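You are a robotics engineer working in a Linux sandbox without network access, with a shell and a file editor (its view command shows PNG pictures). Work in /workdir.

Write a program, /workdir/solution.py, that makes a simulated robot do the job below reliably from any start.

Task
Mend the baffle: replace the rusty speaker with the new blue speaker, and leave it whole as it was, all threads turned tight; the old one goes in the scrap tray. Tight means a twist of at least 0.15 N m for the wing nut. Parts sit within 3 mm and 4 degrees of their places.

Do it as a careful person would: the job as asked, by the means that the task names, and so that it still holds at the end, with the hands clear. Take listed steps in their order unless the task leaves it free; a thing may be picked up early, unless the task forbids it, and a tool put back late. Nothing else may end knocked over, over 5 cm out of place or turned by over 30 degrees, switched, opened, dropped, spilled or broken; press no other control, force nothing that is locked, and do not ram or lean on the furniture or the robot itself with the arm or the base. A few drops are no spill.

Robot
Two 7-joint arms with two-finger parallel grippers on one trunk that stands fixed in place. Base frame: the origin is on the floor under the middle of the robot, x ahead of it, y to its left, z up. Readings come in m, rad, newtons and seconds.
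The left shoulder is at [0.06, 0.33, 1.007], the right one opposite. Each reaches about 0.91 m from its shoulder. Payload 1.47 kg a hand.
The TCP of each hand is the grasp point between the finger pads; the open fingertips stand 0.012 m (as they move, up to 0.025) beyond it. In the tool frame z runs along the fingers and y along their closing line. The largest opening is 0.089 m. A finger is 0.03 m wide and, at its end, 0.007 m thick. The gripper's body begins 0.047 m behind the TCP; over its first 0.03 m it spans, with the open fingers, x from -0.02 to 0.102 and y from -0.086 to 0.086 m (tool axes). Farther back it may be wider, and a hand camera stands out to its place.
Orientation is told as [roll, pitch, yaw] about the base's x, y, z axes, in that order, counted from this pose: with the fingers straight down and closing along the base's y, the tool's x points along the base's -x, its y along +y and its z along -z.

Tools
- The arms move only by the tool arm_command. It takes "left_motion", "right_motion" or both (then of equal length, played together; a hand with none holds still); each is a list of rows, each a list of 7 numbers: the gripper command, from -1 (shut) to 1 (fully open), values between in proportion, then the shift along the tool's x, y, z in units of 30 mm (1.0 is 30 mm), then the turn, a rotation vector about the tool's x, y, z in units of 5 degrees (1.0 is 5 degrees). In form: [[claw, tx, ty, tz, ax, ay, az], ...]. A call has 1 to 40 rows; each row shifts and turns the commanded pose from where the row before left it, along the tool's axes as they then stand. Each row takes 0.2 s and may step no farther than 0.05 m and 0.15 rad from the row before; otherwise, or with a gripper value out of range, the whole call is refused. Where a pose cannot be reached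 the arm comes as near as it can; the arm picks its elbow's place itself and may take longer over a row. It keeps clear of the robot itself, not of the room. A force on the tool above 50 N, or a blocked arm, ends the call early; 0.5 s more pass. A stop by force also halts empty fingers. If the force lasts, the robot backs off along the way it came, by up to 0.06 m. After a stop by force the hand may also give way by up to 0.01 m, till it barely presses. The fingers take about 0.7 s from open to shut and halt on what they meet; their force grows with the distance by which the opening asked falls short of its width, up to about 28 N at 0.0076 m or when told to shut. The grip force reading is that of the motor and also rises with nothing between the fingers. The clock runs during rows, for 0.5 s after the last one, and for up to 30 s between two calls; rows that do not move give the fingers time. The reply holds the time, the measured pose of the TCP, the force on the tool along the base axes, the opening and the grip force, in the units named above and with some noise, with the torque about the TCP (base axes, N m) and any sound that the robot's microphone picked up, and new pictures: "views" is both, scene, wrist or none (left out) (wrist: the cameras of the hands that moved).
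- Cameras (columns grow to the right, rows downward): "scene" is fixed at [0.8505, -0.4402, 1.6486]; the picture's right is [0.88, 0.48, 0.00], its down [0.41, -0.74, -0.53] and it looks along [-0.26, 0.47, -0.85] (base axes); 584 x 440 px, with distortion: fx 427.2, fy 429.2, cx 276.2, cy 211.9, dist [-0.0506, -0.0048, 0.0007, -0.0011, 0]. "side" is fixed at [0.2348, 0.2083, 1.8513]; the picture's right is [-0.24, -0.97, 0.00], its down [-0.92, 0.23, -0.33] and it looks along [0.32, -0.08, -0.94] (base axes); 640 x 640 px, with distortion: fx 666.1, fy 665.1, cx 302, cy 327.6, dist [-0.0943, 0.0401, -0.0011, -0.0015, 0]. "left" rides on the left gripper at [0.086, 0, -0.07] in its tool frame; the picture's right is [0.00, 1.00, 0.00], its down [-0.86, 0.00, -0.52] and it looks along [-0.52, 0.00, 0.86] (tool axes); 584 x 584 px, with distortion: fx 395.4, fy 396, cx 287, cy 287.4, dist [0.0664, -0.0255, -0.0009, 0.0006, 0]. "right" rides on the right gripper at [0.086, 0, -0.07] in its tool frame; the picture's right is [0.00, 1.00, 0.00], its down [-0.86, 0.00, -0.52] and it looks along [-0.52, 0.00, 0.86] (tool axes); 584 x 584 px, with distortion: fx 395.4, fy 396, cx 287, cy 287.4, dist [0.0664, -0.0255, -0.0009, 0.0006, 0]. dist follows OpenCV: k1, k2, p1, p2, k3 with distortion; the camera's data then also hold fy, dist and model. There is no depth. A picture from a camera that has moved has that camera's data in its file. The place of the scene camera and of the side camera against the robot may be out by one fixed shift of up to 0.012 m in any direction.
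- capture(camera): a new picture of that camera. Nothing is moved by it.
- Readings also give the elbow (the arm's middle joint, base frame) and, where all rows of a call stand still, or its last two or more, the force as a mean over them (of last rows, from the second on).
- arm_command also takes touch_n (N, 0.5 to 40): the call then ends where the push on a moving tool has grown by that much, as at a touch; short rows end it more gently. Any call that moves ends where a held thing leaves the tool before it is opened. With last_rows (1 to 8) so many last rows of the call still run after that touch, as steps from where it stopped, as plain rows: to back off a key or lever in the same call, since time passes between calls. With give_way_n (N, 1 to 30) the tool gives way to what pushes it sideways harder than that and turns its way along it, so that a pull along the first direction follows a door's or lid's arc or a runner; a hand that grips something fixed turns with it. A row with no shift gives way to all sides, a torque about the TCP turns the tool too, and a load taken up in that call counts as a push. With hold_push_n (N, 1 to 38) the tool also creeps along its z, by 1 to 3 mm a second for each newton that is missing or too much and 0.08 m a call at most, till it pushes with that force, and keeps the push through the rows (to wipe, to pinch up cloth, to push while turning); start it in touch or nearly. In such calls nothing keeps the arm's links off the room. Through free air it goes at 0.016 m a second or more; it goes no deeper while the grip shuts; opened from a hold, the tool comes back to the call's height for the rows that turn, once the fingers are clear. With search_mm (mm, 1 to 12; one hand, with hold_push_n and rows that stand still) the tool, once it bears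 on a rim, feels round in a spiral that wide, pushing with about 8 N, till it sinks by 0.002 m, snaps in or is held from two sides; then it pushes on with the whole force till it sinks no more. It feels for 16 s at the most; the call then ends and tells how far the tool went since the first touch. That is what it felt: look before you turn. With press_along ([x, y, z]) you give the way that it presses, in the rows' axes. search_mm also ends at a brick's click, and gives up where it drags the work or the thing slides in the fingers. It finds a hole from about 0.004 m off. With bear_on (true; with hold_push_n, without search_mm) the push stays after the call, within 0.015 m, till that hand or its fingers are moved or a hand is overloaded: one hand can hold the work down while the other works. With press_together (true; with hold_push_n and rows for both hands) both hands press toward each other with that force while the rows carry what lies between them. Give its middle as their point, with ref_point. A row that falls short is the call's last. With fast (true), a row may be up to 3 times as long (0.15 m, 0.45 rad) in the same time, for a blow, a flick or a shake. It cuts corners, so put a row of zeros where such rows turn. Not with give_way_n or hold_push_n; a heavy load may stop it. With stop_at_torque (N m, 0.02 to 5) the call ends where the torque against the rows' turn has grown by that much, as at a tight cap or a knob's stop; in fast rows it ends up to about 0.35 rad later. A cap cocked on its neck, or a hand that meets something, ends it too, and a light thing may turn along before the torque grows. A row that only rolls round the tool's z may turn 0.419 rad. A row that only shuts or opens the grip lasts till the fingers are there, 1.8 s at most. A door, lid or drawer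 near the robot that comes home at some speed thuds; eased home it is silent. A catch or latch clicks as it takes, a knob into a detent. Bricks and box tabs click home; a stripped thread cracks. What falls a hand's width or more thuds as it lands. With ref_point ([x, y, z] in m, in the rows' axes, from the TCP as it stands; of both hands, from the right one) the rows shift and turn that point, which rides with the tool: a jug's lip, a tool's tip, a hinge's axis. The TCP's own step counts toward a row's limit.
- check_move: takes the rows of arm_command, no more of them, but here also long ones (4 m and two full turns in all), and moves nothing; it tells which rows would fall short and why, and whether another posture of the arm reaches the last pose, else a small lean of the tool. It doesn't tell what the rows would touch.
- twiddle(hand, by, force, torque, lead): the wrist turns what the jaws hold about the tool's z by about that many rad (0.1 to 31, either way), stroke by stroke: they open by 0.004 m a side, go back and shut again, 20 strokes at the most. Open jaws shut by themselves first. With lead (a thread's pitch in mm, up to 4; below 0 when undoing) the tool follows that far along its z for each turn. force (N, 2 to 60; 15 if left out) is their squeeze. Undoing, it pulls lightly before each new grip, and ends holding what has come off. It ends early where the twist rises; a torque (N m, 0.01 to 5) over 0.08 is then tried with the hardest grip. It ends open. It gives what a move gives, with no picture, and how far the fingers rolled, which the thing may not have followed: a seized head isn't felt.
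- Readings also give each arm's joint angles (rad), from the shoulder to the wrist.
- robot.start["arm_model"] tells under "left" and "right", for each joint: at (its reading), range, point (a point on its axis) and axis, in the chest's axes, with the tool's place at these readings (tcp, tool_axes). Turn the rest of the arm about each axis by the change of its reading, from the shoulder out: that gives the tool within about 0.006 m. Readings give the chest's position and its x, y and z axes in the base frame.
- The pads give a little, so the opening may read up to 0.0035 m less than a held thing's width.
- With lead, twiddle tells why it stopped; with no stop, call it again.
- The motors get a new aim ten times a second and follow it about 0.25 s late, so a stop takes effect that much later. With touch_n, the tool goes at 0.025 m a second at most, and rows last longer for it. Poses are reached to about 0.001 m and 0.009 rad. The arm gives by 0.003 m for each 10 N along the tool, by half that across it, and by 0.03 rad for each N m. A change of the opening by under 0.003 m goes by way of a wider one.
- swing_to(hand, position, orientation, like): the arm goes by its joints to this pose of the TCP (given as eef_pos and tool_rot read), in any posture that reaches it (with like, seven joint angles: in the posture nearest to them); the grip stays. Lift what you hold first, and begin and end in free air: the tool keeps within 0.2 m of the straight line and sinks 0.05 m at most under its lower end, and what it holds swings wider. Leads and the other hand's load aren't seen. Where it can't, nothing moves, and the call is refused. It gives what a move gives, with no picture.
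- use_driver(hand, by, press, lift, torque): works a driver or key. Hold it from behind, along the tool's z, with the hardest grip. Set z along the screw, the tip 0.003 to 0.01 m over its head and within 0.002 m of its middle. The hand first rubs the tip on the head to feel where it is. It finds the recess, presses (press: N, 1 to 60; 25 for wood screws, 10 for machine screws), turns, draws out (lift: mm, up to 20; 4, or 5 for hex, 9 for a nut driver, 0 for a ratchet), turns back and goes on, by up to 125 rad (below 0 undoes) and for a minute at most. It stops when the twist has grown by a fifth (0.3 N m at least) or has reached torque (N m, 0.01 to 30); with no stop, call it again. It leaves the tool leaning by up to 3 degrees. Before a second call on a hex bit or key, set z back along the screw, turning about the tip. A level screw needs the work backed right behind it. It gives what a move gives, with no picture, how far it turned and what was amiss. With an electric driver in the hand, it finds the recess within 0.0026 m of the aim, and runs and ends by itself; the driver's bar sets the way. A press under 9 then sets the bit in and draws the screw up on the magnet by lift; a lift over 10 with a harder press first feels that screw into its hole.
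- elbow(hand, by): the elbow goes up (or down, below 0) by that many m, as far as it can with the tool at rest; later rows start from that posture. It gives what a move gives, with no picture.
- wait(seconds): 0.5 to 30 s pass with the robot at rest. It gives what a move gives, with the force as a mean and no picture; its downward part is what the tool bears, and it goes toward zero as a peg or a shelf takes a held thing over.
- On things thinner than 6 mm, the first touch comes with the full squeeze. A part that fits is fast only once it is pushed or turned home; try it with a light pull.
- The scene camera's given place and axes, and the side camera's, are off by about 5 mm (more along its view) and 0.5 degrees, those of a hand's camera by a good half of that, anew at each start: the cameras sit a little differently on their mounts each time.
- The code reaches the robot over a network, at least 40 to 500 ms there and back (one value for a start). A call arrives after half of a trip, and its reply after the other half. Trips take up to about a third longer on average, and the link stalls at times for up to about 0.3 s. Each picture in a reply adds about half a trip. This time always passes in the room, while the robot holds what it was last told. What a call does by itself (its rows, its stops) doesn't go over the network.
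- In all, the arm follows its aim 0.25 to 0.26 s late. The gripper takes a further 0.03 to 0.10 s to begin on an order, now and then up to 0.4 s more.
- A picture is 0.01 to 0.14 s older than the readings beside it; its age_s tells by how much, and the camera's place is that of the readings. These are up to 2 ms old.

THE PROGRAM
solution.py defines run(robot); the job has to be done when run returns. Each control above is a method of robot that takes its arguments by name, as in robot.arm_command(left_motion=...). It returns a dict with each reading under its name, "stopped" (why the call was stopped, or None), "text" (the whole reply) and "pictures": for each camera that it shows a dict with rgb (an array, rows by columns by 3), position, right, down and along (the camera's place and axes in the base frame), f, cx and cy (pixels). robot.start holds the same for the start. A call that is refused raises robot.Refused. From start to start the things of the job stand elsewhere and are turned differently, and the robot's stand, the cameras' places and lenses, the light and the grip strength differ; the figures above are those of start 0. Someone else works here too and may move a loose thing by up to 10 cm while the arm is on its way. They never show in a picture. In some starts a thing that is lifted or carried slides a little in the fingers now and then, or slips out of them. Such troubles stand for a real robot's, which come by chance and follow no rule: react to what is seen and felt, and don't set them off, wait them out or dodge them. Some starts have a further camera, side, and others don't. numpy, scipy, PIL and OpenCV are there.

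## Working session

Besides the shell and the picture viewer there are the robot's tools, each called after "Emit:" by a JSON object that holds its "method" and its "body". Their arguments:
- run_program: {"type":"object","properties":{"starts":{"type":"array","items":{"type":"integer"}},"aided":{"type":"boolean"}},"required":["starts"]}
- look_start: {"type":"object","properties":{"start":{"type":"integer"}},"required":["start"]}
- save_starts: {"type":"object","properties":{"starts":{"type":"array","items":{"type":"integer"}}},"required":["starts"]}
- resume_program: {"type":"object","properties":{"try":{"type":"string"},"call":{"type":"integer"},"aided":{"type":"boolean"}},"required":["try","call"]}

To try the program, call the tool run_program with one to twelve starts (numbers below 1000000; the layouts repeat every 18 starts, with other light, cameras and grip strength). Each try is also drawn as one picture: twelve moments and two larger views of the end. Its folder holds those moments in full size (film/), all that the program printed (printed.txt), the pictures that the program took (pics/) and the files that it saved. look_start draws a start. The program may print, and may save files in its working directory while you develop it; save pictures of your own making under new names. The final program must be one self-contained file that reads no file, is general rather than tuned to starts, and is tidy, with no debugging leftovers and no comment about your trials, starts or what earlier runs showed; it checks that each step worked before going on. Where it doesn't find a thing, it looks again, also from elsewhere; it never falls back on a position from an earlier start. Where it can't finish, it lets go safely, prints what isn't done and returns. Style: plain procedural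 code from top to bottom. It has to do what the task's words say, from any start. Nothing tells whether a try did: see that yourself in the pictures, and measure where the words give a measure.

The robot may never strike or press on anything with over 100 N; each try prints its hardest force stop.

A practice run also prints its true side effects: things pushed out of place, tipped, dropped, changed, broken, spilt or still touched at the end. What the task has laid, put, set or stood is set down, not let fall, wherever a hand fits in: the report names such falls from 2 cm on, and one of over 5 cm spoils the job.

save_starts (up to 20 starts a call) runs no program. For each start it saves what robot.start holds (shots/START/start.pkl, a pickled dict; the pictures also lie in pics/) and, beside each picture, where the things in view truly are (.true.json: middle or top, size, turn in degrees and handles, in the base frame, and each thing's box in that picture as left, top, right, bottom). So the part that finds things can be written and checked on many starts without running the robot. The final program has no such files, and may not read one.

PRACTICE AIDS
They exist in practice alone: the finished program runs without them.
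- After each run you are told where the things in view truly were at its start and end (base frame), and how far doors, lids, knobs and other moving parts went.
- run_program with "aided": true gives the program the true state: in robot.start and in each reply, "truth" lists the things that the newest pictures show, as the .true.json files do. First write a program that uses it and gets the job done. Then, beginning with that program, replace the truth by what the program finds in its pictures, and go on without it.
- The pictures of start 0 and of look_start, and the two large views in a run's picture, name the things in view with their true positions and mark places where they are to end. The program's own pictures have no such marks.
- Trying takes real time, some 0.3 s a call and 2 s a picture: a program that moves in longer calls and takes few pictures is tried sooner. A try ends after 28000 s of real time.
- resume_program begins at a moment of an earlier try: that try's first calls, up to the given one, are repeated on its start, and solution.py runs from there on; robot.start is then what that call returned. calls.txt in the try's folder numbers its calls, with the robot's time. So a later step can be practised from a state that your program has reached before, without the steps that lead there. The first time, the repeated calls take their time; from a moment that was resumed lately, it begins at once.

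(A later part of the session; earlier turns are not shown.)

View /tmp/m.png

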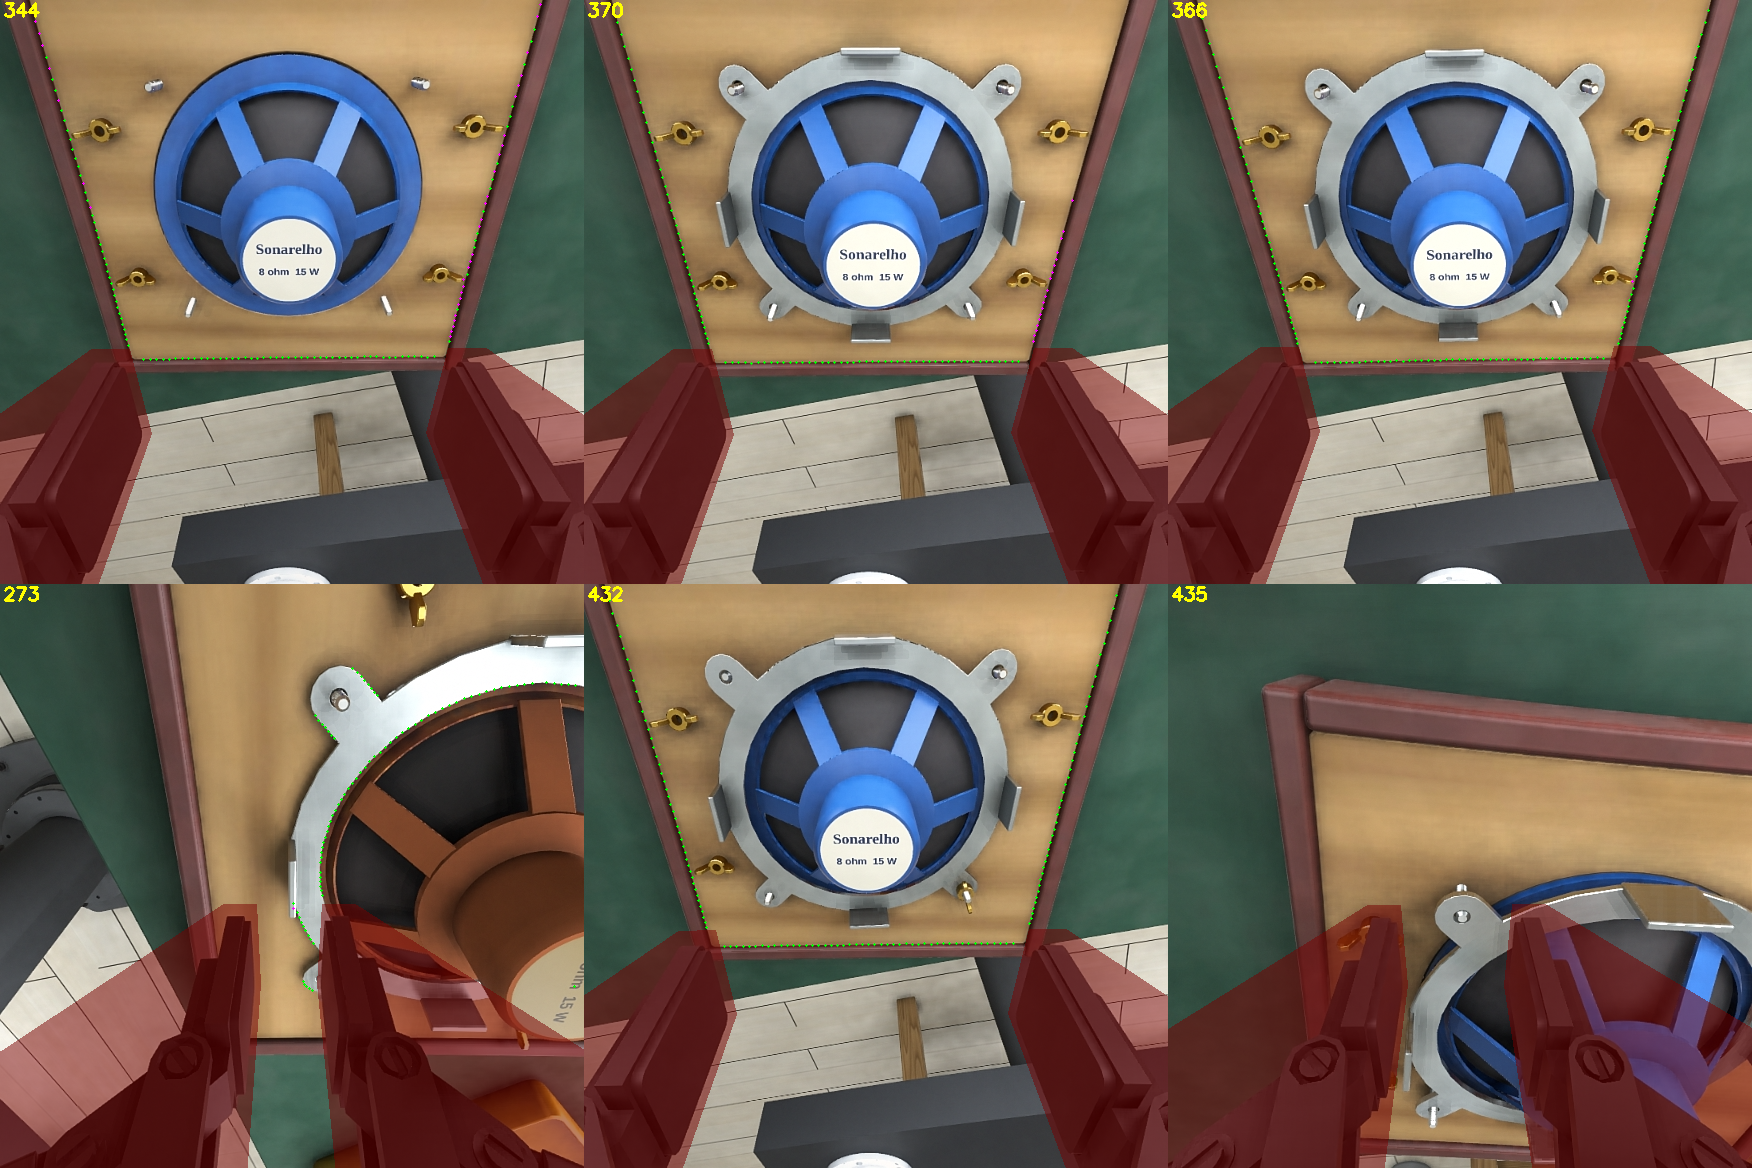

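```bash
cd /workdir/runs; grep -n "" 009_start0/log.txt | sed -n '45,62p;84,100p' | cut -c1-210; echo; awk '/== screw_nut_on \(\(-1, -1/{f=1} f' 009_start0/log.txt | sed -n '1,24p;50,64p' | cut -c1-250; echo;  awk '/== fit_ring/{f=1} f' 009_start1/log.txt | sed -n '18,30p' | cut -c1-330
```

```text
45:   79     . 45 l 9 (538.5 146.8 810.3 y77.6 t0.4) miss [0.2 0.8 1.1] F [0.9, -0.8, 0.6] T [-0.03, -0.06, 0.0] op 8.4 gf 1 j7 1.69
46:   83     . 46 l 12 (537.5 145.8 810.0 y-119.7 t0.1) miss [-0.8 -0.2  0.8] F [0.7, 0.1, -1.1] T [0.02, 0.0, -0.03] op 8.4 gf 0 j7 -1.53
47:   85     . 47 l 9 (538.3 146.4 810.2 y77.8 t0.2) miss [0.  0.4 0.6] F [2.3, -0.3, -1.0] T [-0.01, -0.02, -0.01] op 9.0 gf 1 j7 1.69
48:   89     . 48 l 12 (538.5 145.8 809.7 y-119.8 t0.2) miss [ 0.2 -0.2  0.1] F [0.0, -0.4, 0.6] T [0.04, 0.0, 0.0] op 7.7 gf 0 j7 -1.52
49:   91     . 49 l 9 (538.9 146.8 810.9 y77.5 t0.0) miss [0.6 0.8 0.9] F [2.3, 0.0, 0.5] T [-0.02, 0.01, 0.01] op 7.8 gf 1 j7 1.70
50:   94     . 50 l 12 (539.3 145.4 810.0 y-119.9 t0.2) miss [ 1.  -0.6  0. ] F [-0.1, 0.1, 0.2] T [0.0, 0.02, -0.02] op 7.8 gf 0 j7 -1.53
51:   97     . 51 l 9 (538.7 146.1 810.5 y77.5 t0.1) miss [0.4 0.1 0.1] F [2.1, 1.0, 0.0] T [0.05, -0.06, -0.01] op 8.3 gf 1 j7 1.68
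52:  101     . 52 l 12 (538.5 145.2 810.6 y-119.7 t0.2) miss [ 0.2 -0.8  0.2] F [0.2, -0.3, 0.3] T [0.05, 0.0, 0.0] op 8.3 gf 0 j7 -1.53
53:  103     . 53 l 9 (538.8 146.8 809.9 y77.5 t0.3) miss [ 0.5  0.8 -0.9] F [2.7, -0.2, -0.5] T [-0.03, -0.05, 0.0] op 8.9 gf 1 j7 1.68
54:  107     . 54 l 12 (538.0 145.3 810.5 y-119.5 t0.3) miss [-0.3 -0.7 -0.3] F [-0.5, 0.3, -0.4] T [0.02, 0.0, 0.02] op 7.7 gf 0 j7 -1.51
55:  110     . 55 l 9 (538.7 146.5 810.8 y77.7 t0.2) miss [ 0.4  0.5 -0.4] F [-0.6, -0.2, -0.4] T [0.0, 0.02, 0.01] op 7.5 gf 0 j7 1.69
56:  113     . 56 l 12 (537.6 145.8 810.2 y-120.1 t0.2) miss [-0.7 -0.2 -1. ] F [0.8, -0.1, -0.4] T [-0.01, 0.0, 0.03] op 7.5 gf 0 j7 -1.53
57:  116     . 57 l 9 (538.7 145.9 811.9 y77.8 t0.0) miss [ 0.4 -0.1  0.3] F [-1.2, -0.8, 0.0] T [-0.01, -0.02, -0.05] op 8.4 gf 1 j7 1.69
58:  119     . 58 l 12 (538.2 145.5 811.5 y-119.9 t0.1) miss [-0.1 -0.5 -0.1] F [0.5, 0.2, -0.3] T [-0.03, 0.04, 0.01] op 8.4 gf 0 j7 -1.54
59:  122     . 59 l 9 (538.8 146.5 812.8 y77.6 t0.1) miss [0.5 0.5 0.8] F [2.2, -0.8, -0.1] T [0.0, -0.01, 0.03] op 8.7 gf 1 j7 1.69
60:  126     . 60 l 12 (538.4 145.8 811.9 y-119.7 t0.2) miss [ 0.1 -0.2 -0.1] F [-0.9, 0.0, -0.9] T [0.01, 0.0, 0.01] op 7.5 gf 0 j7 -1.53
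61:  128     . 61 l 9 (538.7 146.6 811.5 y77.5 t0.2) miss [ 0.4  0.6 -0.9] F [1.4, 0.5, 0.5] T [-0.01, -0.04, 0.0] op 8.0 gf 1 j7 1.69
62:  132     . 62 l 12 (538.0 145.9 811.9 y-119.8 t0.2) miss [-0.3 -0.1 -0.5] F [0.1, 0.5, 0.3] T [0.0, 0.01, 0.03] op 8.0 gf 0 j7 -1.54
84:  179     . 84 l 1 (552.7 106.6 830.1 y-103.1 t0.2) miss [ 0.5 -0.6  0.1] F [-0.7, 0.2, -0.7] T [-0.01, -0.03, 0.02] op 36.3 gf 0 j7 -1.22
85:  179   nut at (552.7 106.5 770.0 y77.3 t0.0) overlap 0.85 [#85 true 553 106 foot 770 y-103.0 t0]
86:  179 ===== remove_nut ((1, 1),)
87:  181     . 86 l 4 (550.3 106.5 882.1 y-103.1 t0.2) miss [-2.  -0.5 -2.9] F [-0.2, 0.0, -0.6] T [0.0, -0.02, -0.03] op 36.3 gf 0 j7 -1.25
88:  182     . 87 l 5 (623.7 199.4 940.5 y-13.1 t0.3) miss [2.2 1.6 0.5] F [-0.1, 0.0, 0.0] T [-0.09, 0.01, -0.01] op 88.6 gf 0 j7 0.04
89:  182   fit board (621.3 197.1 740.0 y-13.1 t0.0) agree 0.99 from (621.5 197.8 740.0 y-13.1 t0.0) [#88 true 621 197 foot 740 y-103.0 t0]
90:  184     . 89 l 3 (706.5 246.0 883.0 y-7.3 t0.3) miss [ 2.  -2.9 -2. ] F [-0.2, -0.1, 0.4] T [0.03, -0.01, -0.02] op 35.5 gf 0 j7 0.04
91:  187     . 90 l 11 (703.2 249.7 830.3 y-7.3 t0.3) miss [-1.3  0.8  0.3] F [-0.1, -0.8, -0.9] T [-0.03, 0.03, 0.01] op 35.5 gf 0 j7 0.04
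92:  187   nut on (1, 1) (704.5 248.9 775.0 y75.3 t0.0) overlap 0.73 [#91 true 704 249 foot 775 y-103.0 t0]
93:  190     . 92 l 5 (703.4 249.8 830.1 y75.7 t0.2) miss [-1.1  0.9 -0. ] F [1.1, -0.1, -0.3] T [-0.05, 0.0, -0.01] op 35.5 gf 0 j7 1.37
94:  191     . 93 l 5 (703.7 249.4 808.9 y75.4 t0.1) miss [-0.8  0.5 -0.1] F [0.4, 1.3, 0.5] T [0.03, 0.0, 0.01] op 35.5 gf 0 j7 1.36
95:  192     . 94 l 1 (703.8 249.2 809.1 y75.4 t0.2) miss [-0.4  0.1  0.1] F [0.1, -0.3, 0.3] T [-0.03, -0.03, 0.0] op 7.7 gf 0 j7 1.36
96:  193     . 95 l 1 (704.4 249.3 809.0 y91.1 t0.4) miss [-0.1  0.4 -0.4] F [-1.7, 0.6, 0.2] T [0.0, 0.03, -0.04] op 8.3 gf 1 j7 1.62
97:  196     . 96 l 12 (704.5 249.8 809.5 y-105.8 t0.2) miss [-0.   0.9  0.1] F [0.4, 0.3, 0.5] T [0.01, -0.01, 0.01] op 8.3 gf 0 j7 -1.53
98:  199     . 97 l 9 (704.7 249.1 810.0 y91.5 t0.3) miss [0.2 0.2 0.2] F [0.0, -0.7, -0.9] T [-0.02, 0.01, 0.03] op 4.3 gf 8 j7 1.61
99:  203     . 98 l 12 (704.9 249.1 809.6 y-106.0 t0.1) miss [ 0.4  0.2 -0.2] F [-0.1, 1.1, -1.0] T [0.01, 0.02, 0.03] op 8.0 gf 0 j7 -1.53
100:  205     . 99 l 9 (704.6 249.3 810.7 y91.5 t0.3) miss [0.1 0.4 0.5] F [-0.7, 0.1, -0.5] T [0.0, 0.02, 0.01] op 8.3 gf 1 j7 1.61

  750 ===== screw_nut_on ((-1, -1), 0.12)
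  752     . 369 l 1 (621.6 198.1 939.1 y-13.0 t0.3) miss [ 0.8  0.8 -0.9] F [0.5, 0.6, 0.0] T [0.0, 0.03, 0.02] op 88.8 gf 0 j7 0.04
  752   fit board (620.2 196.4 740.0 y-13.1 t0.0) agree 0.68 from (620.8 197.3 740.0 y-12.9 t0.0) [#370 true 621 197 foot 740 y-103.0 t0]
  755     . 371 l 3 (537.4 142.8 884.9 y-21.2 t0.3) miss [ 0.4 -1.8 -0.1] F [-0.2, -0.1, -0.8] T [0.03, -0.03, 0.02] op 35.8 gf 0 j7 0.05
  758     . 372 l 11 (536.5 143.9 830.1 y-21.2 t0.3) miss [-0.5 -0.7  0.1] F [-0.7, 0.0, -0.1] T [-0.03, -0.03, 0.0] op 35.8 gf 0 j7 0.07
  758   nut on (-1, -1) (537.0 144.6 778.0 y0.0 t0.0) overlap 0.00 [#373]
  759     . 374 l 4 (535.1 144.9 887.0 y-21.2 t0.1) miss [-1.7  0.5  2. ] F [-0.2, 0.2, 0.2] T [0.02, -0.02, 0.01] op 35.8 gf 0 j7 0.04
  761     . 375 l 5 (548.8 106.0 885.8 y-103.2 t0.2) miss [-2.   0.2  0.8] F [-0.5, 0.5, -0.7] T [-0.02, -0.02, 0.04] op 35.8 gf 0 j7 -1.26
  764     . 376 l 12 (553.1 105.9 828.6 y-102.9 t0.2) miss [ 2.3  0.1 -1.4] F [-0.1, -0.4, -0.4] T [-0.01, 0.0, -0.01] op 35.8 gf 0 j7 -1.23
  764   nut at (552.2 106.6 770.0 y77.3 t0.0) overlap 0.86 [#377 true 552 106 foot 770 y-103.0 t0]
  766     . 378 l 1 (553.9 106.3 828.6 y-102.9 t0.2) miss [ 1.7 -0.3 -0.9] F [-0.1, 0.8, 0.2] T [0.03, 0.0, 0.03] op 35.8 gf 0 j7 -1.23
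  767     . 379 l 5 (552.5 107.3 805.7 y-102.6 t0.2) miss [0.3 0.7 0.7] F [0.4, -0.3, 0.0] T [0.02, 0.01, 0.01] op 35.8 gf 0 j7 -1.22
  768     . 380 l 1 (552.0 107.4 806.2 y-102.6 t0.2) miss [-0.3  0.5  1. ] F [-0.5, 1.3, -0.3] T [0.0, 0.01, -0.01] op 21.6 gf 0 j7 -1.22
  770     . 381 l 5 (552.4 106.2 795.5 y-102.6 t0.2) miss [ 0.2 -0.4 -0.5] F [0.6, -0.5, -0.3] T [-0.02, 0.02, 0.01] op 21.6 gf 0 j7 -1.21
  771     . 382 l 1 (552.4 106.1 795.5 y-102.6 t0.2) miss [ 0.1 -0.4 -0.3] F [-0.3, -0.1, 0.1] T [0.03, 0.03, 0.02] op 11.6 gf 28 j7 -1.21
  774     . 383 l 13 (551.9 105.0 820.3 y-102.6 t0.2) miss [-0.4 -1.4 -0.4] F [0.2, 0.2, 0.0] T [-0.02, 0.01, -0.02] op 11.6 gf 28 j7 -1.22
  775     . 384 l 3 (535.3 144.1 821.0 y-102.6 t0.2) miss [-1.6 -0.   0.5] F [-0.6, 0.0, -0.5] T [0.02, -0.02, -0.04] op 11.6 gf 28 j7 -1.29
  776     . 385 l 2 (535.9 143.9 815.2 y-102.6 t0.2) miss [-1.  -0.2 -1.3] F [1.0, 0.4, -0.3] T [0.03, 0.01, -0.02] op 11.6 gf 28 j7 -1.29
  778     . 386 l 15 (537.6 144.2 812.8 y-102.6 t0.1) miss [ 1.1  0.1 13.8] F [0.6, 0.5, 0.1] T [-0.01, 0.0, 0.01] op 11.6 gf 28 j7 -1.29 stopped in row 5 (left hand): the force on the tool changed by as much as was asked; the commanded pose now li
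  781     . 387 l 3 (537.7 144.6 805.0 y-102.6 t0.3) miss [ 0.1  0.4 -7.8] F [1.6, 0.6, 0.0] T [0.02, 0.0, 0.01] op 11.6 gf 28 j7 -1.28 the left tool went since the first touch: [-0.0006, 0.0005, -0.0077] stopped in row 3 (left hand): it sank and bea
  781   nut gap -0.5
  782     . 388 l 1 (537.7 144.5 805.0 y-102.6 t0.3) miss [ 0.  -0.1  0. ] F [-0.4, -0.3, 0.1] T [0.02, 0.01, -0.01] op 36.2 gf 0 j7 -1.28
  783     . 389 l 5 (537.0 144.6 830.7 y-21.1 t0.2) miss [ 0.  -0.   0.7] F [0.6, 0.8, 0.3] T [-0.01, 0.0, -0.02] op 36.2 gf 0 j7 0.05
  784     . 390 l 1 (536.7 144.7 830.5 y-21.4 t0.2) miss [-0.3  0.1  0.5] F [0.3, 0.0, 0.3] T [0.02, 0.03, 0.02] op 36.2 gf 0 j7 0.04
  854     . 416 l 12 (537.1 143.6 808.7 y77.7 t0.1) miss [ 0.1 -1.   0.1] F [-0.2, 0.6, -0.9] T [-0.01, -0.05, 0.03] op 7.2 gf 0 j7 1.67
  856     . 417 l 9 (536.6 143.6 809.2 y-119.7 t0.2) miss [-0.4 -1.   1. ] F [-0.5, 0.5, 0.4] T [-0.03, 0.03, 0.0] op 7.5 gf 1 j7 -1.56
  860     . 418 l 12 (537.4 144.1 809.1 y77.3 t0.1) miss [ 0.4 -0.5  0.9] F [0.2, 0.0, 0.3] T [0.01, 0.02, -0.01] op 7.2 gf 0 j7 1.66
  863     . 419 l 9 (536.3 143.5 808.5 y-119.9 t0.1) miss [-0.7 -1.1  0.5] F [1.7, -0.6, 0.6] T [-0.02, -0.02, 0.0] op 8.0 gf 0 j7 -1.56
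  866     . 420 l 12 (536.6 144.1 806.8 y77.4 t0.4) miss [-0.4 -0.5 -1.2] F [0.0, -0.1, 0.4] T [0.01, -0.01, -0.02] op 7.5 gf 0 j7 1.67
  869     . 421 l 9 (537.1 144.3 807.3 y-119.7 t0.1) miss [ 0.1 -0.3 -0.7] F [1.7, -1.0, -1.0] T [0.0, -0.03, 0.04] op 7.7 gf 1 j7 -1.55
  872     . 422 l 12 (536.2 144.9 807.5 y77.3 t0.2) miss [-0.8  0.3 -0.5] F [0.3, -0.4, 0.1] T [0.0, -0.02, 0.02] op 7.2 gf 0 j7 1.66
  875     . 423 l 9 (537.0 144.3 807.0 y-119.7 t0.0) miss [ 0.  -0.3 -1. ] F [1.7, 0.1, -0.5] T [-0.04, 0.0, 0.02] op 8.1 gf 2 j7 -1.55
  878     . 424 l 12 (537.1 145.4 806.7 y77.6 t0.3) miss [ 0.1  0.8 -1.3] F [0.8, 0.1, 0.8] T [0.0, 0.02, -0.03] op 7.6 gf 0 j7 1.66
  880     . 425 l 9 (536.3 144.5 807.6 y-7.6 t0.2) miss [-0.7 -0.1 -0.4] F [-0.2, 0.7, -0.5] T [0.01, -0.04, -0.02] op 7.6 gf 0 j7 0.28 stopped in row 5 (left hand): the torque grew by the amount asked; the commanded pose is now the measured one
  881     . 426 l 1 (536.3 144.5 807.7 y-7.7 t0.2) miss [ 0.  -0.   0.1] F [-0.2, 1.2, -0.4] T [0.02, 0.02, -0.01] op 35.6 gf 0 j7 0.28
  881   strokes 16
  882     . 427 l 1 (539.4 145.4 829.9 y-21.1 t0.2) miss [ 2.4  0.8 -0.1] F [1.0, -0.3, 0.0] T [0.03, -0.05, 0.0] op 35.6 gf 0 j7 0.04
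  883     . 428 l 1 (538.4 144.0 830.4 y-21.0 t0.2) miss [ 1.4 -0.6  0.4] F [-0.5, 0.9, 0.3] T [0.0, 0.01, 0.01] op 35.6 gf 0 j7 0.04
  883   nut on (-1, -1) (537.0 144.6 773.7 y-1.3 t0.0) overlap 0.61 [#429 true 537 145 foot 774 y-177.0 t0]

  904     . 369 l 14 (519.5 95.3 826.9 y88.8 t1.7) miss [ 0.6  0.8 -0.3] F [-0.6, 0.0, -1.6] T [0.01, 0.13, 0.02] op 3.4 gf 25 j7 2.07
  904   fit ring (605.9 92.7 797.6 y-1.1 t0.5) agree 0.98 from (606.0 92.9 796.6 y-1.1 t0.1) [#370 true 606 93 foot 796 y-91.0 t1]
  904   hold changed by [-0.1 -0.2  1. ] [-0.2 -0.5 -0. ]
  906     . 371 l 2 (519.6 94.3 823.6 y88.8 t1.1) miss [ 0.3 -0.3  0.6] F [0.4, 0.7, -2.5] T [0.02, 0.2, 0.01] op 3.4 gf 25 j7 2.08
  909     . 372 l 23 (519.6 94.2 813.7 y88.8 t1.1) miss [ 0.2 -0.3 17.5] F [0.5, -1.1, -3.2] T [0.01, 0.16, -0.02] op 3.4 gf 26 j7 2.08 stopped in row 10 (left hand): the force on the tool changed by as much as was asked; the commanded pose now l
  922     . 373 l 3 (519.7 95.3 801.6 y87.4 t1.5) miss [  0.1   1.1 -12.1] F [0.3, -1.0, 1.1] T [-0.11, 0.15, 0.39] op 3.4 gf 25 j7 2.07 the left tool went since the first touch: [-0.0002, 0.0013, -0.0001] stopped in row 3 (left hand): it sank and bears again, or is held from two sides; the commanded pose is now th
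  922   fit ring (605.6 92.3 772.2 y-2.2 t0.6) agree 0.98 from (606.0 91.1 772.3 y-2.5 t0.8) [#374 true 606 92 foot 772 y-92.0 t1]
  922   hold changed by [-0.5  1.1 -0.1] [-0.1  0.3  0.3]
  922   ring gap 0.3 (0.2 0.4 0.2 y-0.9 t0.6)
  924     . 375 l 1 (519.6 94.8 801.6 y86.7 t1.3) miss [-0.1 -0.5  0. ] F [-0.2, 0.3, -0.3] T [-0.01, 0.02, 0.0] op 22.0 gf 0 j7 2.06
  924 ===== fit_ring ()
  926     . 376 l 5 (519.9 95.9 885.4 y86.8 t1.4) miss [0.2 0.8 0.4] F [0.5, -0.5, -0.8] T [-0.01, 0.01, -0.03] op 22.0 gf 0 j7 2.03
  928     . 377 l 7 (606.5 91.3 939.4 y-23.9 t0.1) miss [ 1.1 -0.6 -0.6] F [-0.5, -0.2, 0.3] T [0.02, 0.02, -0.02] op 88.7 gf 0 j7 0.10
```

```bash
cd /workdir; ls; ls dev; cat build.py; cat dev/p0_head.py
```

```text
body.py
build.py
dev
lib0.py
mont.py
pics
runs
shots
solution.py
start0
summ.py
cal.py
col.py
data.py
nz.py
p0_head.py
p1_see.py
p2_move.py
p3_job.py
rect.py
rv.py
see.py
t1.py
t2.py
t3.py
t4.py
t5.py
t6.py
import sys
s=''.join(open('/workdir/dev/'+f).read() for f in ('p0_head.py','p1_see.py','p2_move.py','p3_job.py'))
if 'final' in sys.argv:
    import re
    s=''.join(l for l in s.splitlines(True) if '#DEV' not in l)
    s=re.sub(r'\n{4,}','\n\n\n',s)
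for a in sys.argv[1:]:
    if a.endswith('.py'): s+='\n'+open(a).read()
compile(s,'solution.py','exec')
open('/workdir/solution.py','w').write(s);print(len(s.splitlines()),'lines')
"""Mend the baffle: swap the rusty speaker for the blue one and clamp it down again.

A pose is a 4 x 4 matrix in the base frame. A part's origin is the middle of its underside.
"""
import cv2
import pickle  #DEV
import numpy as np
from scipy.spatial.transform import Rotation

# Heights over the underside of the board, and sizes of the parts (m).
RECESS_FLOOR = 0.024
WOOD_TOP = 0.030
RING_SEAT = 0.032
NUT_SEAT, NUT_FREE = 0.035, 0.040
STUD_TOP = 0.049
STUD_SPACING = 0.0693
WOOD_HALF, BOARD_HALF = 0.1246, 0.137
SPEAKER_RADIUS = 0.0825
SPEAKER_HEIGHT = 0.081
LABEL_RADIUS = 0.0221
RING_INNER, RING_OUTER, RING_THICK = 0.073, 0.0868, 0.003
TAB_RADIUS = 0.0855
TRAY_HALF = 0.1105
TRAY_FLOOR = 0.004
PITCH = 0.0008

# The arms: largest opening, wrist behind the TCP, farthest wrist from the shoulder, largest turn of the wrist.
WIDEST, WRIST, REACH, TURN_LIMIT = 0.089, 0.247, 0.702, 2.85
SIDES = {'left': 1, 'right': -1}

# Heights over the table: of the TCP of an empty hand, and of the underside of each thing, on their way.
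CLEAR_HEIGHT = 0.145
CARRY_HEIGHTS = {'board': 0.0, 'speaker': 0.06, 'ring': 0.125, 'nut': 0.055}
# Heights of the TCP over the underside of a part for each grip, and the openings that mean it is held.
MAGNET_GRIP, TAB_GRIP, HUB_GRIP, WING_GRIP = 0.075, 0.031, 0.026, 0.033
GRIP_WIDTHS = {'board': (0.046, 0.058), 'speaker': (0.046, 0.058), 'ring': (0.0015, 0.008), 'nut': (0.0095, 0.0135)}
# Openings: loosely on a nut's wings, clear of its hub or of a tab, clear of turning wings.
SLOT, NARROW, WING_CLEAR = 0.008, 0.022, 0.036
STROKE = np.pi / 2 + 0.15
SNUG, TIGHT = 0.12, 0.28
PARKING = np.array([0.047, 0.104])

UP = np.array([0.0, 0.0, 1.0])
DOWN = np.diag([1.0, -1.0, -1.0, 1.0])
CORNERS = ((-1, -1), (1, 1), (-1, 1), (1, -1))

world = {}  # the robot, its latest readings, the table's height and other facts of the run
seen = {}  # the pose in which each part was last seen
mount = {}  # how each hand's camera sits off its given place
aim, jaws = {}, {}  # the pose and the opening that each hand was last told
load = {}  # what a hand holds: its name, its pose in the tool's frame, the tool's pose when it was gripped


class Setback(Exception):
    """Something did not go as planned."""


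# ---------------------------------------------------------------- geometry

def pose_of(place=(0, 0, 0), yaw=0.0, lean=(0, 0, 0)):
    pose = np.eye(4)
    pose[:3, :3] = (Rotation.from_rotvec([0, 0, yaw]) * Rotation.from_rotvec(lean)).as_matrix()
    pose[:3, 3] = place
    return pose


def at(pose, points):
    return np.asarray(points, float) @ pose[:3, :3].T + pose[:3, 3]


def yaw_of(pose):
    return np.arctan2(pose[1, 0] - pose[0, 1], pose[0, 0] + pose[1, 1])


def tilt_of(pose):
    return np.arccos(np.clip(pose[2, 2], -1, 1))


def wrap(angle, period=2 * np.pi):
    return (angle + period / 2) % period - period / 2


def apart(a, b):
    return np.hypot(a[0] - b[0], a[1] - b[1])


def raised(pose, by):
    return pose_of(UP * by) @ pose


def nudged(pose, step):
    return pose @ pose_of(step[:3], lean=step[3:6])



def rotvec_of(pose):
    return Rotation.from_matrix(pose[:3, :3]).as_rotvec()


def between(pose, other):
    """The other pose in the frame of the first."""
    return np.linalg.inv(pose) @ other


def squared_up(pose, yaw):
    """The pose of a part that looks alike from four sides, counted from the side nearest to that yaw."""
    return pose @ pose_of(yaw=np.pi / 2 * np.round(wrap(yaw - yaw_of(pose)) / (np.pi / 2)))


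def log(*words):  #DEV
    world['log'] = world.get('log') or open('log.txt', 'w'); world['log'].write('%5.0f ' % world['reading']['time'] + ' '.join(str(w) for w in words) + '\n')  #DEV
    world['log'].flush()  #DEV
def desc(p):  #DEV
    return 'None' if p is None else '(%.1f %.1f %.1f y%.1f t%.1f)' % (*(p[:3, 3] * 1000), np.degrees(yaw_of(p)), np.degrees(tilt_of(p)))  #DEV
def true(view, name, near=None):  #DEV
    name = {'board': 'baffle board', 'tray': 'scrap tray', 'ring': 'clamp ring'}.get(name, name)  #DEV
    things = [t for t in view.get('truth', []) if t['name'] == name and (near is None or apart(t['centre'], near) < 0.03)]  #DEV
    return '[#%d' % view.get('number', -1) + ''.join(' true %.0f %.0f foot %.0f y%s t%s' % (t['centre'][0] * 1000, t['centre'][1] * 1000, t['foot_top_z'][0] * 1000, t['yaw'], t['tilt']) for t in things) + ']'  #DEV
```

```bash
cd /workdir; cat dev/p1_see.py
```

```text
# ---------------------------------------------------------------- pictures

def make_view(name, picture, reading):
    """A picture with its camera's data and a mask of the pixels that no finger hides."""
    view = dict(picture, name=name, image=picture['rgb'].astype(np.float32), error=mount.get(name, np.zeros(6)))
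    view['free'] = np.ones(view['image'].shape[:2], np.float32)
    if name + '_opening' in reading:
        gap = reading[name + '_opening'] / 2
        tip = finger_length(2 * gap) + 0.002
        sections = ((tip, gap + 0.009), (-0.02, gap + 0.022), (-0.04, gap + 0.06))
        for side in (-1, 1):
            corners = [[x, side * y, z] for z, outer in sections for x in (-0.017, 0.017) for y in (gap - 0.001, outer)]
            hide(view, at(tool_pose(name, reading), corners))
    return view


def hide(view, points):
    cv2.fillConvexPoly(view['free'], cv2.convexHull(project(view, points).astype(np.int32)), 0)


def finger_length(opening):
    return np.interp(opening, [0.03, 0.06, 0.089], [0.0245, 0.021, 0.012])


def tool_pose(hand, reading):
    pose = pose_of(reading[hand + '_eef_pos'])
    pose[:3, :3] = Rotation.from_euler('xyz', reading[hand + '_tool_rot']).as_matrix() @ np.diag([-1.0, 1.0, -1.0])
    return pose


def camera_of(view, error=None):
    error = view['error'] if error is None else error
    axes = np.array([view['right'], view['down'], view['along']])
    return view['position'] + error[:3] @ axes, Rotation.from_rotvec(error[3:]).as_matrix() @ axes


def project(view, points, error=None):
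    place, axes = camera_of(view, error)
    local = (points - place) @ axes.T
    x, y = np.moveaxis(np.clip(local[..., :2] / np.maximum(local[..., 2:], 1e-6), -1.3, 1.3), -1, 0)
    k1, k2, p1, p2, k3 = view.get('dist', np.zeros(5))
    r2 = x * x + y * y
    gain = 1 + r2 * (k1 + r2 * (k2 + r2 * k3))
    column = view['f'] * (x * gain + 2 * p1 * x * y + p2 * (r2 + 2 * x * x)) + view['cx']
    row = view.get('fy', view['f']) * (y * gain + p1 * (r2 + 2 * y * y) + 2 * p2 * x * y) + view['cy']
    return np.stack([column, row], -1)


def sample(image, pixels):
    return cv2.remap(image, pixels.astype(np.float32), None, cv2.INTER_LINEAR)


# Hue (degrees) and saturation of each surface.
COLOURS = {'wood': (25, 46, 0.3, 0.64), 'yellow': (35, 56, 0.45, 1), 'blue': (203, 235, 0.35, 1),
           'rust': (5, 28, 0.42, 1), 'mat': (110, 180, 0.14, 0.6), 'tan': (30, 58, 0.22, 0.62)}
# Mixes of red, green and blue that fall off at the edge of each surface.
MIXES = {'frame': (0, -1, 1), 'tray': (1, 0, -0.8), 'blue flange': (-0.3, -0.7, 1), 'blue label': (1, 0.3, -0.8),
         'rust flange': (0.72, -1, 0.1), 'rust label': (-0.66, 1, 0)}


def layer(view, kind):
    """One number for each pixel: how much it looks like that kind of surface."""
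    if kind not in view:
        image = cv2.GaussianBlur(view['image'], (0, 0), 0.7)
        hue, saturation, value = cv2.split(cv2.cvtColor(image / 255, cv2.COLOR_RGB2HSV))
        if kind in COLOURS:
            low, high, pale, rich = COLOURS[kind]
            shade = (hue >= low) & (hue <= high) & (saturation >= pale) & (saturation <= rich)
        elif kind in MIXES:
            shade = image @ np.array(MIXES[kind], np.float32)
        elif kind == 'pale':
            shade = (saturation < 0.24) & (value > 0.33)
        elif kind == 'steel':
            shade = 1.5 * image.min(2) - 0.5 * image.max(2)
        else:
            shade = (1 - (image[..., 2] + 2) / (image[..., 1] + 2)) * (hue > 27) * (hue < 70)
        view[kind] = shade.astype(np.float32)
    return view[kind]


# ---------------------------------------------------------------- coarse search on level planes

def grid(half, cell):
    steps = np.arange(-round(half / cell), round(half / cell) + 1) * cell
    return np.meshgrid(steps, steps)


def from_above(views, kind, middle, half, z, cell):
    """Maps of a level plane: the share of the views that show that surface, and whether any view sees it."""
    x, y = grid(half, cell)
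    points = np.stack([x + middle[0], y + middle[1], np.full_like(x, z)], -1)
    total, count = np.zeros(x.shape, np.float32), np.zeros(x.shape, np.float32)
    for view in views:
        pixels = project(view, points)
        free = sample(view['free'], pixels)
        total += free * sample(layer(view, kind), pixels)
        count += free
    return total / np.maximum(count, 1e-3), np.minimum(count, 1)


def search(views, zones, middle, half, heights, period=None, cell=0.004):
    """Poses near the middle at which every zone of a part shows its surface, the best one first.

    A zone is (kind of surface, height over the part's origin, wanted or not, test of x and y).
    """
    x, y = grid(0.2, cell)
    found = []
    for z in heights:
        maps = {zone[:2]: None for zone in zones}
        for kind, height in maps:
            maps[kind, height] = from_above(views, kind, middle, half + 0.2, z + height, cell)
        for yaw in np.arange(-period / 2, period / 2, np.radians(5)) if period else [0.0]:
            score = 1.0
            for kind, height, wanted, test in zones:
                patch = test(x * np.cos(yaw) + y * np.sin(yaw), y * np.cos(yaw) - x * np.sin(yaw)).astype(np.float32)
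                share, seen = maps[kind, height]
                hits = cv2.matchTemplate(seen * (share if wanted else 1 - share), patch, cv2.TM_CCORR)
                area = cv2.matchTemplate(seen, patch, cv2.TM_CCORR)
                score = score * np.maximum(hits, 0) / (0.8 * area + 0.2 * patch.sum())
            for _ in range(3):
                row, column = np.unravel_index(score.argmax(), score.shape)
                offset = (np.array([column, row]) - score.shape[0] // 2) * cell
                found.append((score[row, column], pose_of([*(offset + middle[:2]), z], yaw)))
                cv2.circle(score, (int(column), int(row)), int(0.08 / cell), 0, -1)
    return sorted(found, key=lambda entry: -entry[0])


def round_band(inner, outer):
    return lambda x, y: (np.hypot(x, y) >= inner) & (np.hypot(x, y) <= outer)


def square_band(inner, outer, hole=0.0):
    return lambda x, y: (np.maximum(abs(x), abs(y)) >= inner) & (np.maximum(abs(x), abs(y)) <= outer) & (np.hypot(x, y) >= hole)


def lug_patches(x, y):
    return np.hypot(abs(x) - STUD_SPACING, abs(y) - STUD_SPACING) <= 0.01


ZONES = {
    'board': [('wood', WOOD_TOP, True, square_band(0, 0.122, 0.092)), ('wood', WOOD_TOP, False, square_band(0.127, 0.145)),
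              ('wood', WOOD_TOP, False, round_band(0, 0.06))],
    'tray': [('yellow', 0.02, True, square_band(0, 0.108)), ('yellow', 0.02, False, square_band(0.115, 0.14))],
    'blue speaker': [('blue', 0.008, True, round_band(0.068, 0.082)), ('blue', 0.008, False, round_band(0.086, 0.1)),
                     ('blue', 0.04, True, round_band(0, 0.045)), ('pale', SPEAKER_HEIGHT, True, round_band(0, LABEL_RADIUS)),
                     ('pale', SPEAKER_HEIGHT, False, round_band(0.023, 0.032))],
    'rusty speaker': [('rust', 0.04, True, round_band(0.025, 0.075)), ('tan', SPEAKER_HEIGHT, True, round_band(0, LABEL_RADIUS)),
                      ('tan', SPEAKER_HEIGHT, False, round_band(0.023, 0.032))],
    'ring': [('pale', RING_THICK, True, round_band(RING_INNER, RING_OUTER)), ('pale', RING_THICK, True, lug_patches),
             ('pale', RING_THICK, False, round_band(0.055, 0.07))]}


# ---------------------------------------------------------------- fine fit to a part's edges

def arc(radius, low, high, facing=1, angles=np.radians(np.arange(0, 360, 4)), middle=(0, 0)):
    """Edge points: x, y, the way their wall faces, and the heights of its foot and its top."""
    way = np.c_[np.cos(angles), np.sin(angles)]
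    return np.c_[middle + radius * way, facing * way, np.tile([low, high], (len(way), 1))]


def line(start, end, facing, low, high, count):
    return np.c_[np.linspace(start, end, count), np.tile([*facing, low, high], (count, 1))]


def four_times(*edges):
    turns = [np.eye(2), np.array([[0, 1], [-1, 0]]), -np.eye(2), np.array([[0, -1], [1, 0]])]
    return np.concatenate([np.c_[edge[:, :2] @ turn, edge[:, 2:4] @ turn, edge[:, 4:]] for edge in edges for turn in turns])


def ring_edges():
    lug, across = np.array([STUD_SPACING, STUD_SPACING]), np.array([1, -1]) / np.sqrt(2)
    flanks = [line(lug + 0.01 * side, 0.91 * lug + 0.01 * side, side, np.nan, RING_THICK, 6) for side in (across, -across)]
    return four_times(arc(RING_INNER, np.nan, RING_THICK, -1, np.radians(np.arange(2, 90, 2))),
                      arc(RING_OUTER, np.nan, RING_THICK, 1, np.radians(np.r_[13:37:2, 54:78:2])),
                      arc(0.01, np.nan, RING_THICK, 1, np.radians(np.arange(-45, 136, 12)), lug), *flanks)


def speaker_edges(colour):
    return [(colour + ' flange', arc(SPEAKER_RADIUS, np.nan, 0.008)),
            (colour + ' label', arc(LABEL_RADIUS, SPEAKER_HEIGHT, SPEAKER_HEIGHT))]


EDGES = {
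    'board': [('frame', four_times(line([WOOD_HALF, -0.115], [WOOD_HALF, 0.115], [-1, 0], WOOD_TOP, WOOD_TOP + 0.002, 47)))],
    'tray': [('tray', four_times(line([TRAY_HALF, -0.09], [TRAY_HALF, 0.09], [1, 0], np.nan, 0.029, 30)))],
    'blue speaker': speaker_edges('blue'), 'rusty speaker': speaker_edges('rust'), 'ring': [('steel', ring_edges())]}

# How far a shift along x, y, z and a turn about them may go in a fit.
FLAT = [0.02, 0.02, 0, 0, 0, 0.1]
ROUND = [0.02, 0.02, 0.01, 0.1, 0.1, 0]
FREE = [0.02, 0.02, 0.01, 0.1, 0.1, 0.1]
MOUNT_SPREAD = [0.003] * 3 + [0.005] * 3
# For each part: the turn after which it looks the same, the heights at which it may lie, its spread, the agreement needed.
SIGHT = {'board': (np.pi / 2, [0], FLAT, 0.55), 'tray': (np.pi / 2, [0], FLAT, 0.45),
         'blue speaker': (None, [0, 0.012, 0.024, 0.036], ROUND, 0.65),
         'rusty speaker': (None, [0, 0.012, 0.024, 0.036], ROUND, 0.58),
         'ring': (np.pi / 2, [0, 0.016, 0.032, 0.048], FREE, 0.6)}


def trace(view, kind, edge, pose, reach):
    """Finds a part's edge points in a picture, within so many pixels of where the pose puts them."""
    eye = at(np.linalg.inv(pose), camera_of(view)[0])
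    wall_shows = ((eye[:2] - edge[:, :2]) * edge[:, 2:4]).sum(1) > 0.002
    points = np.c_[edge[:, :2], np.where(wall_shows, edge[:, 4], edge[:, 5])]
    known = np.isfinite(points[:, 2])
    points, out = points[known], np.c_[edge[known, 2:4], np.zeros(known.sum())]
    pixels = project(view, at(pose, points))
    along = project(view, at(pose, points + 1e-4 * np.cross(UP, out))) - pixels
    normal = np.c_[along[:, 1], -along[:, 0]] / (np.linalg.norm(along, axis=1, keepdims=True) + 1e-12)
    normal *= np.sign(((project(view, at(pose, points + 1e-4 * out)) - pixels) * normal).sum(1, keepdims=True))
    steps = np.arange(-reach - 2, reach + 2.1, 0.5)
    lines = pixels[:, None] + steps[:, None] * normal[:, None]
    profile = sample(layer(view, kind), lines)
    fall = profile[:, :-4] - profile[:, 4:]
    best = fall[:, 2:-2].argmax(1) + 2
    before, peak, after = (fall[np.arange(len(best)), best + k] for k in (-1, 0, 1))
    shift = steps[best + 2] + 0.25 * (before - after) / np.minimum(before - 2 * peak + after, -1e-6)
    in_sight = sample(view['free'], lines).min(1) > 0.99
    good = in_sight & (peak >= np.maximum(before, after)) & (peak > max(3, 0.15 * np.percentile(peak * in_sight, 90)))
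    return points[good], (pixels + shift[:, None] * normal)[good], normal[good], in_sight.sum()


def fit(views, name, guess, spread, reaches=(14, 7, 3, 3)):
    """The pose that lays a part's edges on those in the pictures, and the share of edge points that agree.

    The spread says how far the pose may be from the guess. A camera's place on its mount is fitted too till it is known.
    """
    camera = views[0]['name']
    spread = np.r_[spread, np.zeros(6) if camera in mount else MOUNT_SPREAD]
    assumed = np.r_[np.zeros(6), mount.get(camera, np.zeros(6))]
    values, loose = assumed.copy(), np.flatnonzero(spread)
    for reach in reaches:
        for view in views:
            view['error'] = values[6:]
        traces = [(view, *trace(view, kind, edge, nudged(guess, values), reach)) for view in views for kind, edge in EDGES[name]]

        def misfit(trial):
            pose = nudged(guess, trial)
            return np.concatenate([((project(view, at(pose, points), trial[6:]) - pixels) * normal).sum(1)
                                   for view, points, pixels, normal, _ in traces])

        for _ in range(4):
            miss = misfit(values)
            slopes = np.stack([(misfit(values + 1e-6 * np.eye(12)[k]) - miss) / 1e-6 for k in loose], 1)
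            weighted = slopes.T / (1 + (5 * miss / reach) ** 2)
            values[loose] -= np.linalg.solve(weighted @ slopes + np.diag(spread[loose] ** -2.0),
                                             weighted @ miss + (values - assumed)[loose] / spread[loose] ** 2)
    return nudged(guess, values), (abs(misfit(values)) < 1).sum() / max(sum(entry[4] for entry in traces), 40)


def label_print(views, speaker):
    """The print on a speaker's label, unrolled about its middle, one column for each degree."""
    radius, angle = np.meshgrid(np.arange(0.004, 0.0195, 0.0005), np.radians(np.arange(360)), indexing='ij')
    points = at(speaker, np.stack([radius * np.cos(angle), radius * np.sin(angle), 0 * angle + SPEAKER_HEIGHT], -1))
    ink = sum(np.log(sample(view['image'][..., 1], project(view, points)) + 5) for view in views)
    ink = cv2.GaussianBlur(ink, (0, 0), 1.5)
    ink -= ink.mean(1, keepdims=True)
    return ink / (np.linalg.norm(ink) + 1e-9)


def label_turn(ink, pattern):
    """How far one label's print is turned against another's, and how well they then agree."""
    match = np.fft.irfft(np.fft.rfft(ink) * np.conj(np.fft.rfft(pattern))).sum(0)
    return wrap(np.radians(match.argmax())), match.max()


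# ---------------------------------------------------------------- wing nuts, by their outline

def cylinder(radius, low, high):
    return np.array([[radius * np.cos(a), radius * np.sin(a), z] for a in np.arange(16) * np.pi / 8 for z in (low, high)])


WING = np.array([[x, y, z] for x, z in ((5, 2.5), (9, 6), (12.8, 10.5), (12.5, 13), (11, 14), (8.5, 14), (4.7, 7.5))
                 for y in (-1.25, 1.25)]) / 1000
NUT_PIECES = [cylinder(0.0059, 0, 0.0065), WING, WING * [-1, 1, 1]]


def brass(view):
    if 'brass' not in view:
        depth = layer(view, 'depth of yellow')
        on_wood = depth[(layer(view, 'wood') > 0) & (depth > 0)]
        level = np.clip(np.median(on_wood), 0.24, 0.48) if on_wood.size > 2000 else 0.36
        view['brass'] = np.clip((depth - level - 0.07) / 0.14, 0, 1).astype(np.float32)
    return view['brass']


def nut_overlap(view, nut, stud_top=None):
    """The share that the outline of a nut at that pose has in common with the brass around it."""
    outlines = [project(view, at(nut, piece)) for piece in NUT_PIECES]
    if stud_top is not None:
        outlines.append(project(view, stud_top + cylinder(0.0023, min(nut[2, 3] + 0.0065 - stud_top[2], 0), 0)))
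    middle = at(nut, [0, 0, 0.007])
    half = int(0.02 * view['f'] / max(np.linalg.norm(middle - view['position']), 0.08))
    corner = np.round(project(view, middle)).astype(int) - half
    seen = cv2.getRectSubPix(brass(view), (2 * half + 1, 2 * half + 1), tuple(float(c + half) for c in corner))
    drawn = np.zeros((4 * len(seen), 4 * len(seen)), np.uint8)
    for k, outline in enumerate(outlines):
        hull = cv2.convexHull(np.round((4 * (outline - corner) + 1.5) * 16).astype(np.int32))
        cv2.fillConvexPoly(drawn, hull, 255 if k < len(NUT_PIECES) else 0, shift=4)
    drawn = cv2.resize(drawn, seen.shape, interpolation=cv2.INTER_AREA) / 255
    both = (drawn * seen).sum()
    return both / (drawn.sum() + seen.sum() - both + 1e-6)


def fit_nut(views, guesses, ways, stud_top=None):
    """Shifts each guess along the given ways, and turns it, till it covers the brass best."""
    def overlap(nut):
        return np.mean([nut_overlap(view, nut, stud_top) for view in views])

    def climb(nut, steps):
        best = overlap(nut)
        for step in steps:
            for _ in range(8):
                trials = [pose_of(sign * step * way) @ nut for way in ways for sign in (-1, 1)]
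                trials += [pose_of(nut[:3, 3], sign * step * 100) @ pose_of(-nut[:3, 3]) @ nut for sign in (-1, 1)]
                scores = [overlap(trial) for trial in trials]
                if max(scores) <= best:
                    break
                best, nut = max(scores), trials[np.argmax(scores)]
        return nut, best

    rough = sorted((climb(guess, (0.003, 0.0015)) for guess in guesses), key=lambda entry: -entry[1])
    return max((climb(nut, (0.0008, 0.0004, 0.0002)) for nut, _ in rough[:3]), key=lambda entry: entry[1])


def brass_spots(view, middle, half, z):
    """Where bits of brass of about a nut's size show on a level plane."""
    brass(view)
    cell = 0.001
    share, seen = from_above([view], 'brass', middle, half, z, cell)
    mask = cv2.morphologyEx((share * seen > 0.5).astype(np.uint8), cv2.MORPH_CLOSE, np.ones((5, 5), np.uint8))
    _, _, boxes, centres = cv2.connectedComponentsWithStats(mask)
    return [np.array([*(centre * cell - half + middle[:2]), z]) for box, centre in zip(boxes[1:], centres[1:])
            if 60 < box[4] < 500 and max(box[2], box[3]) < 45]
```

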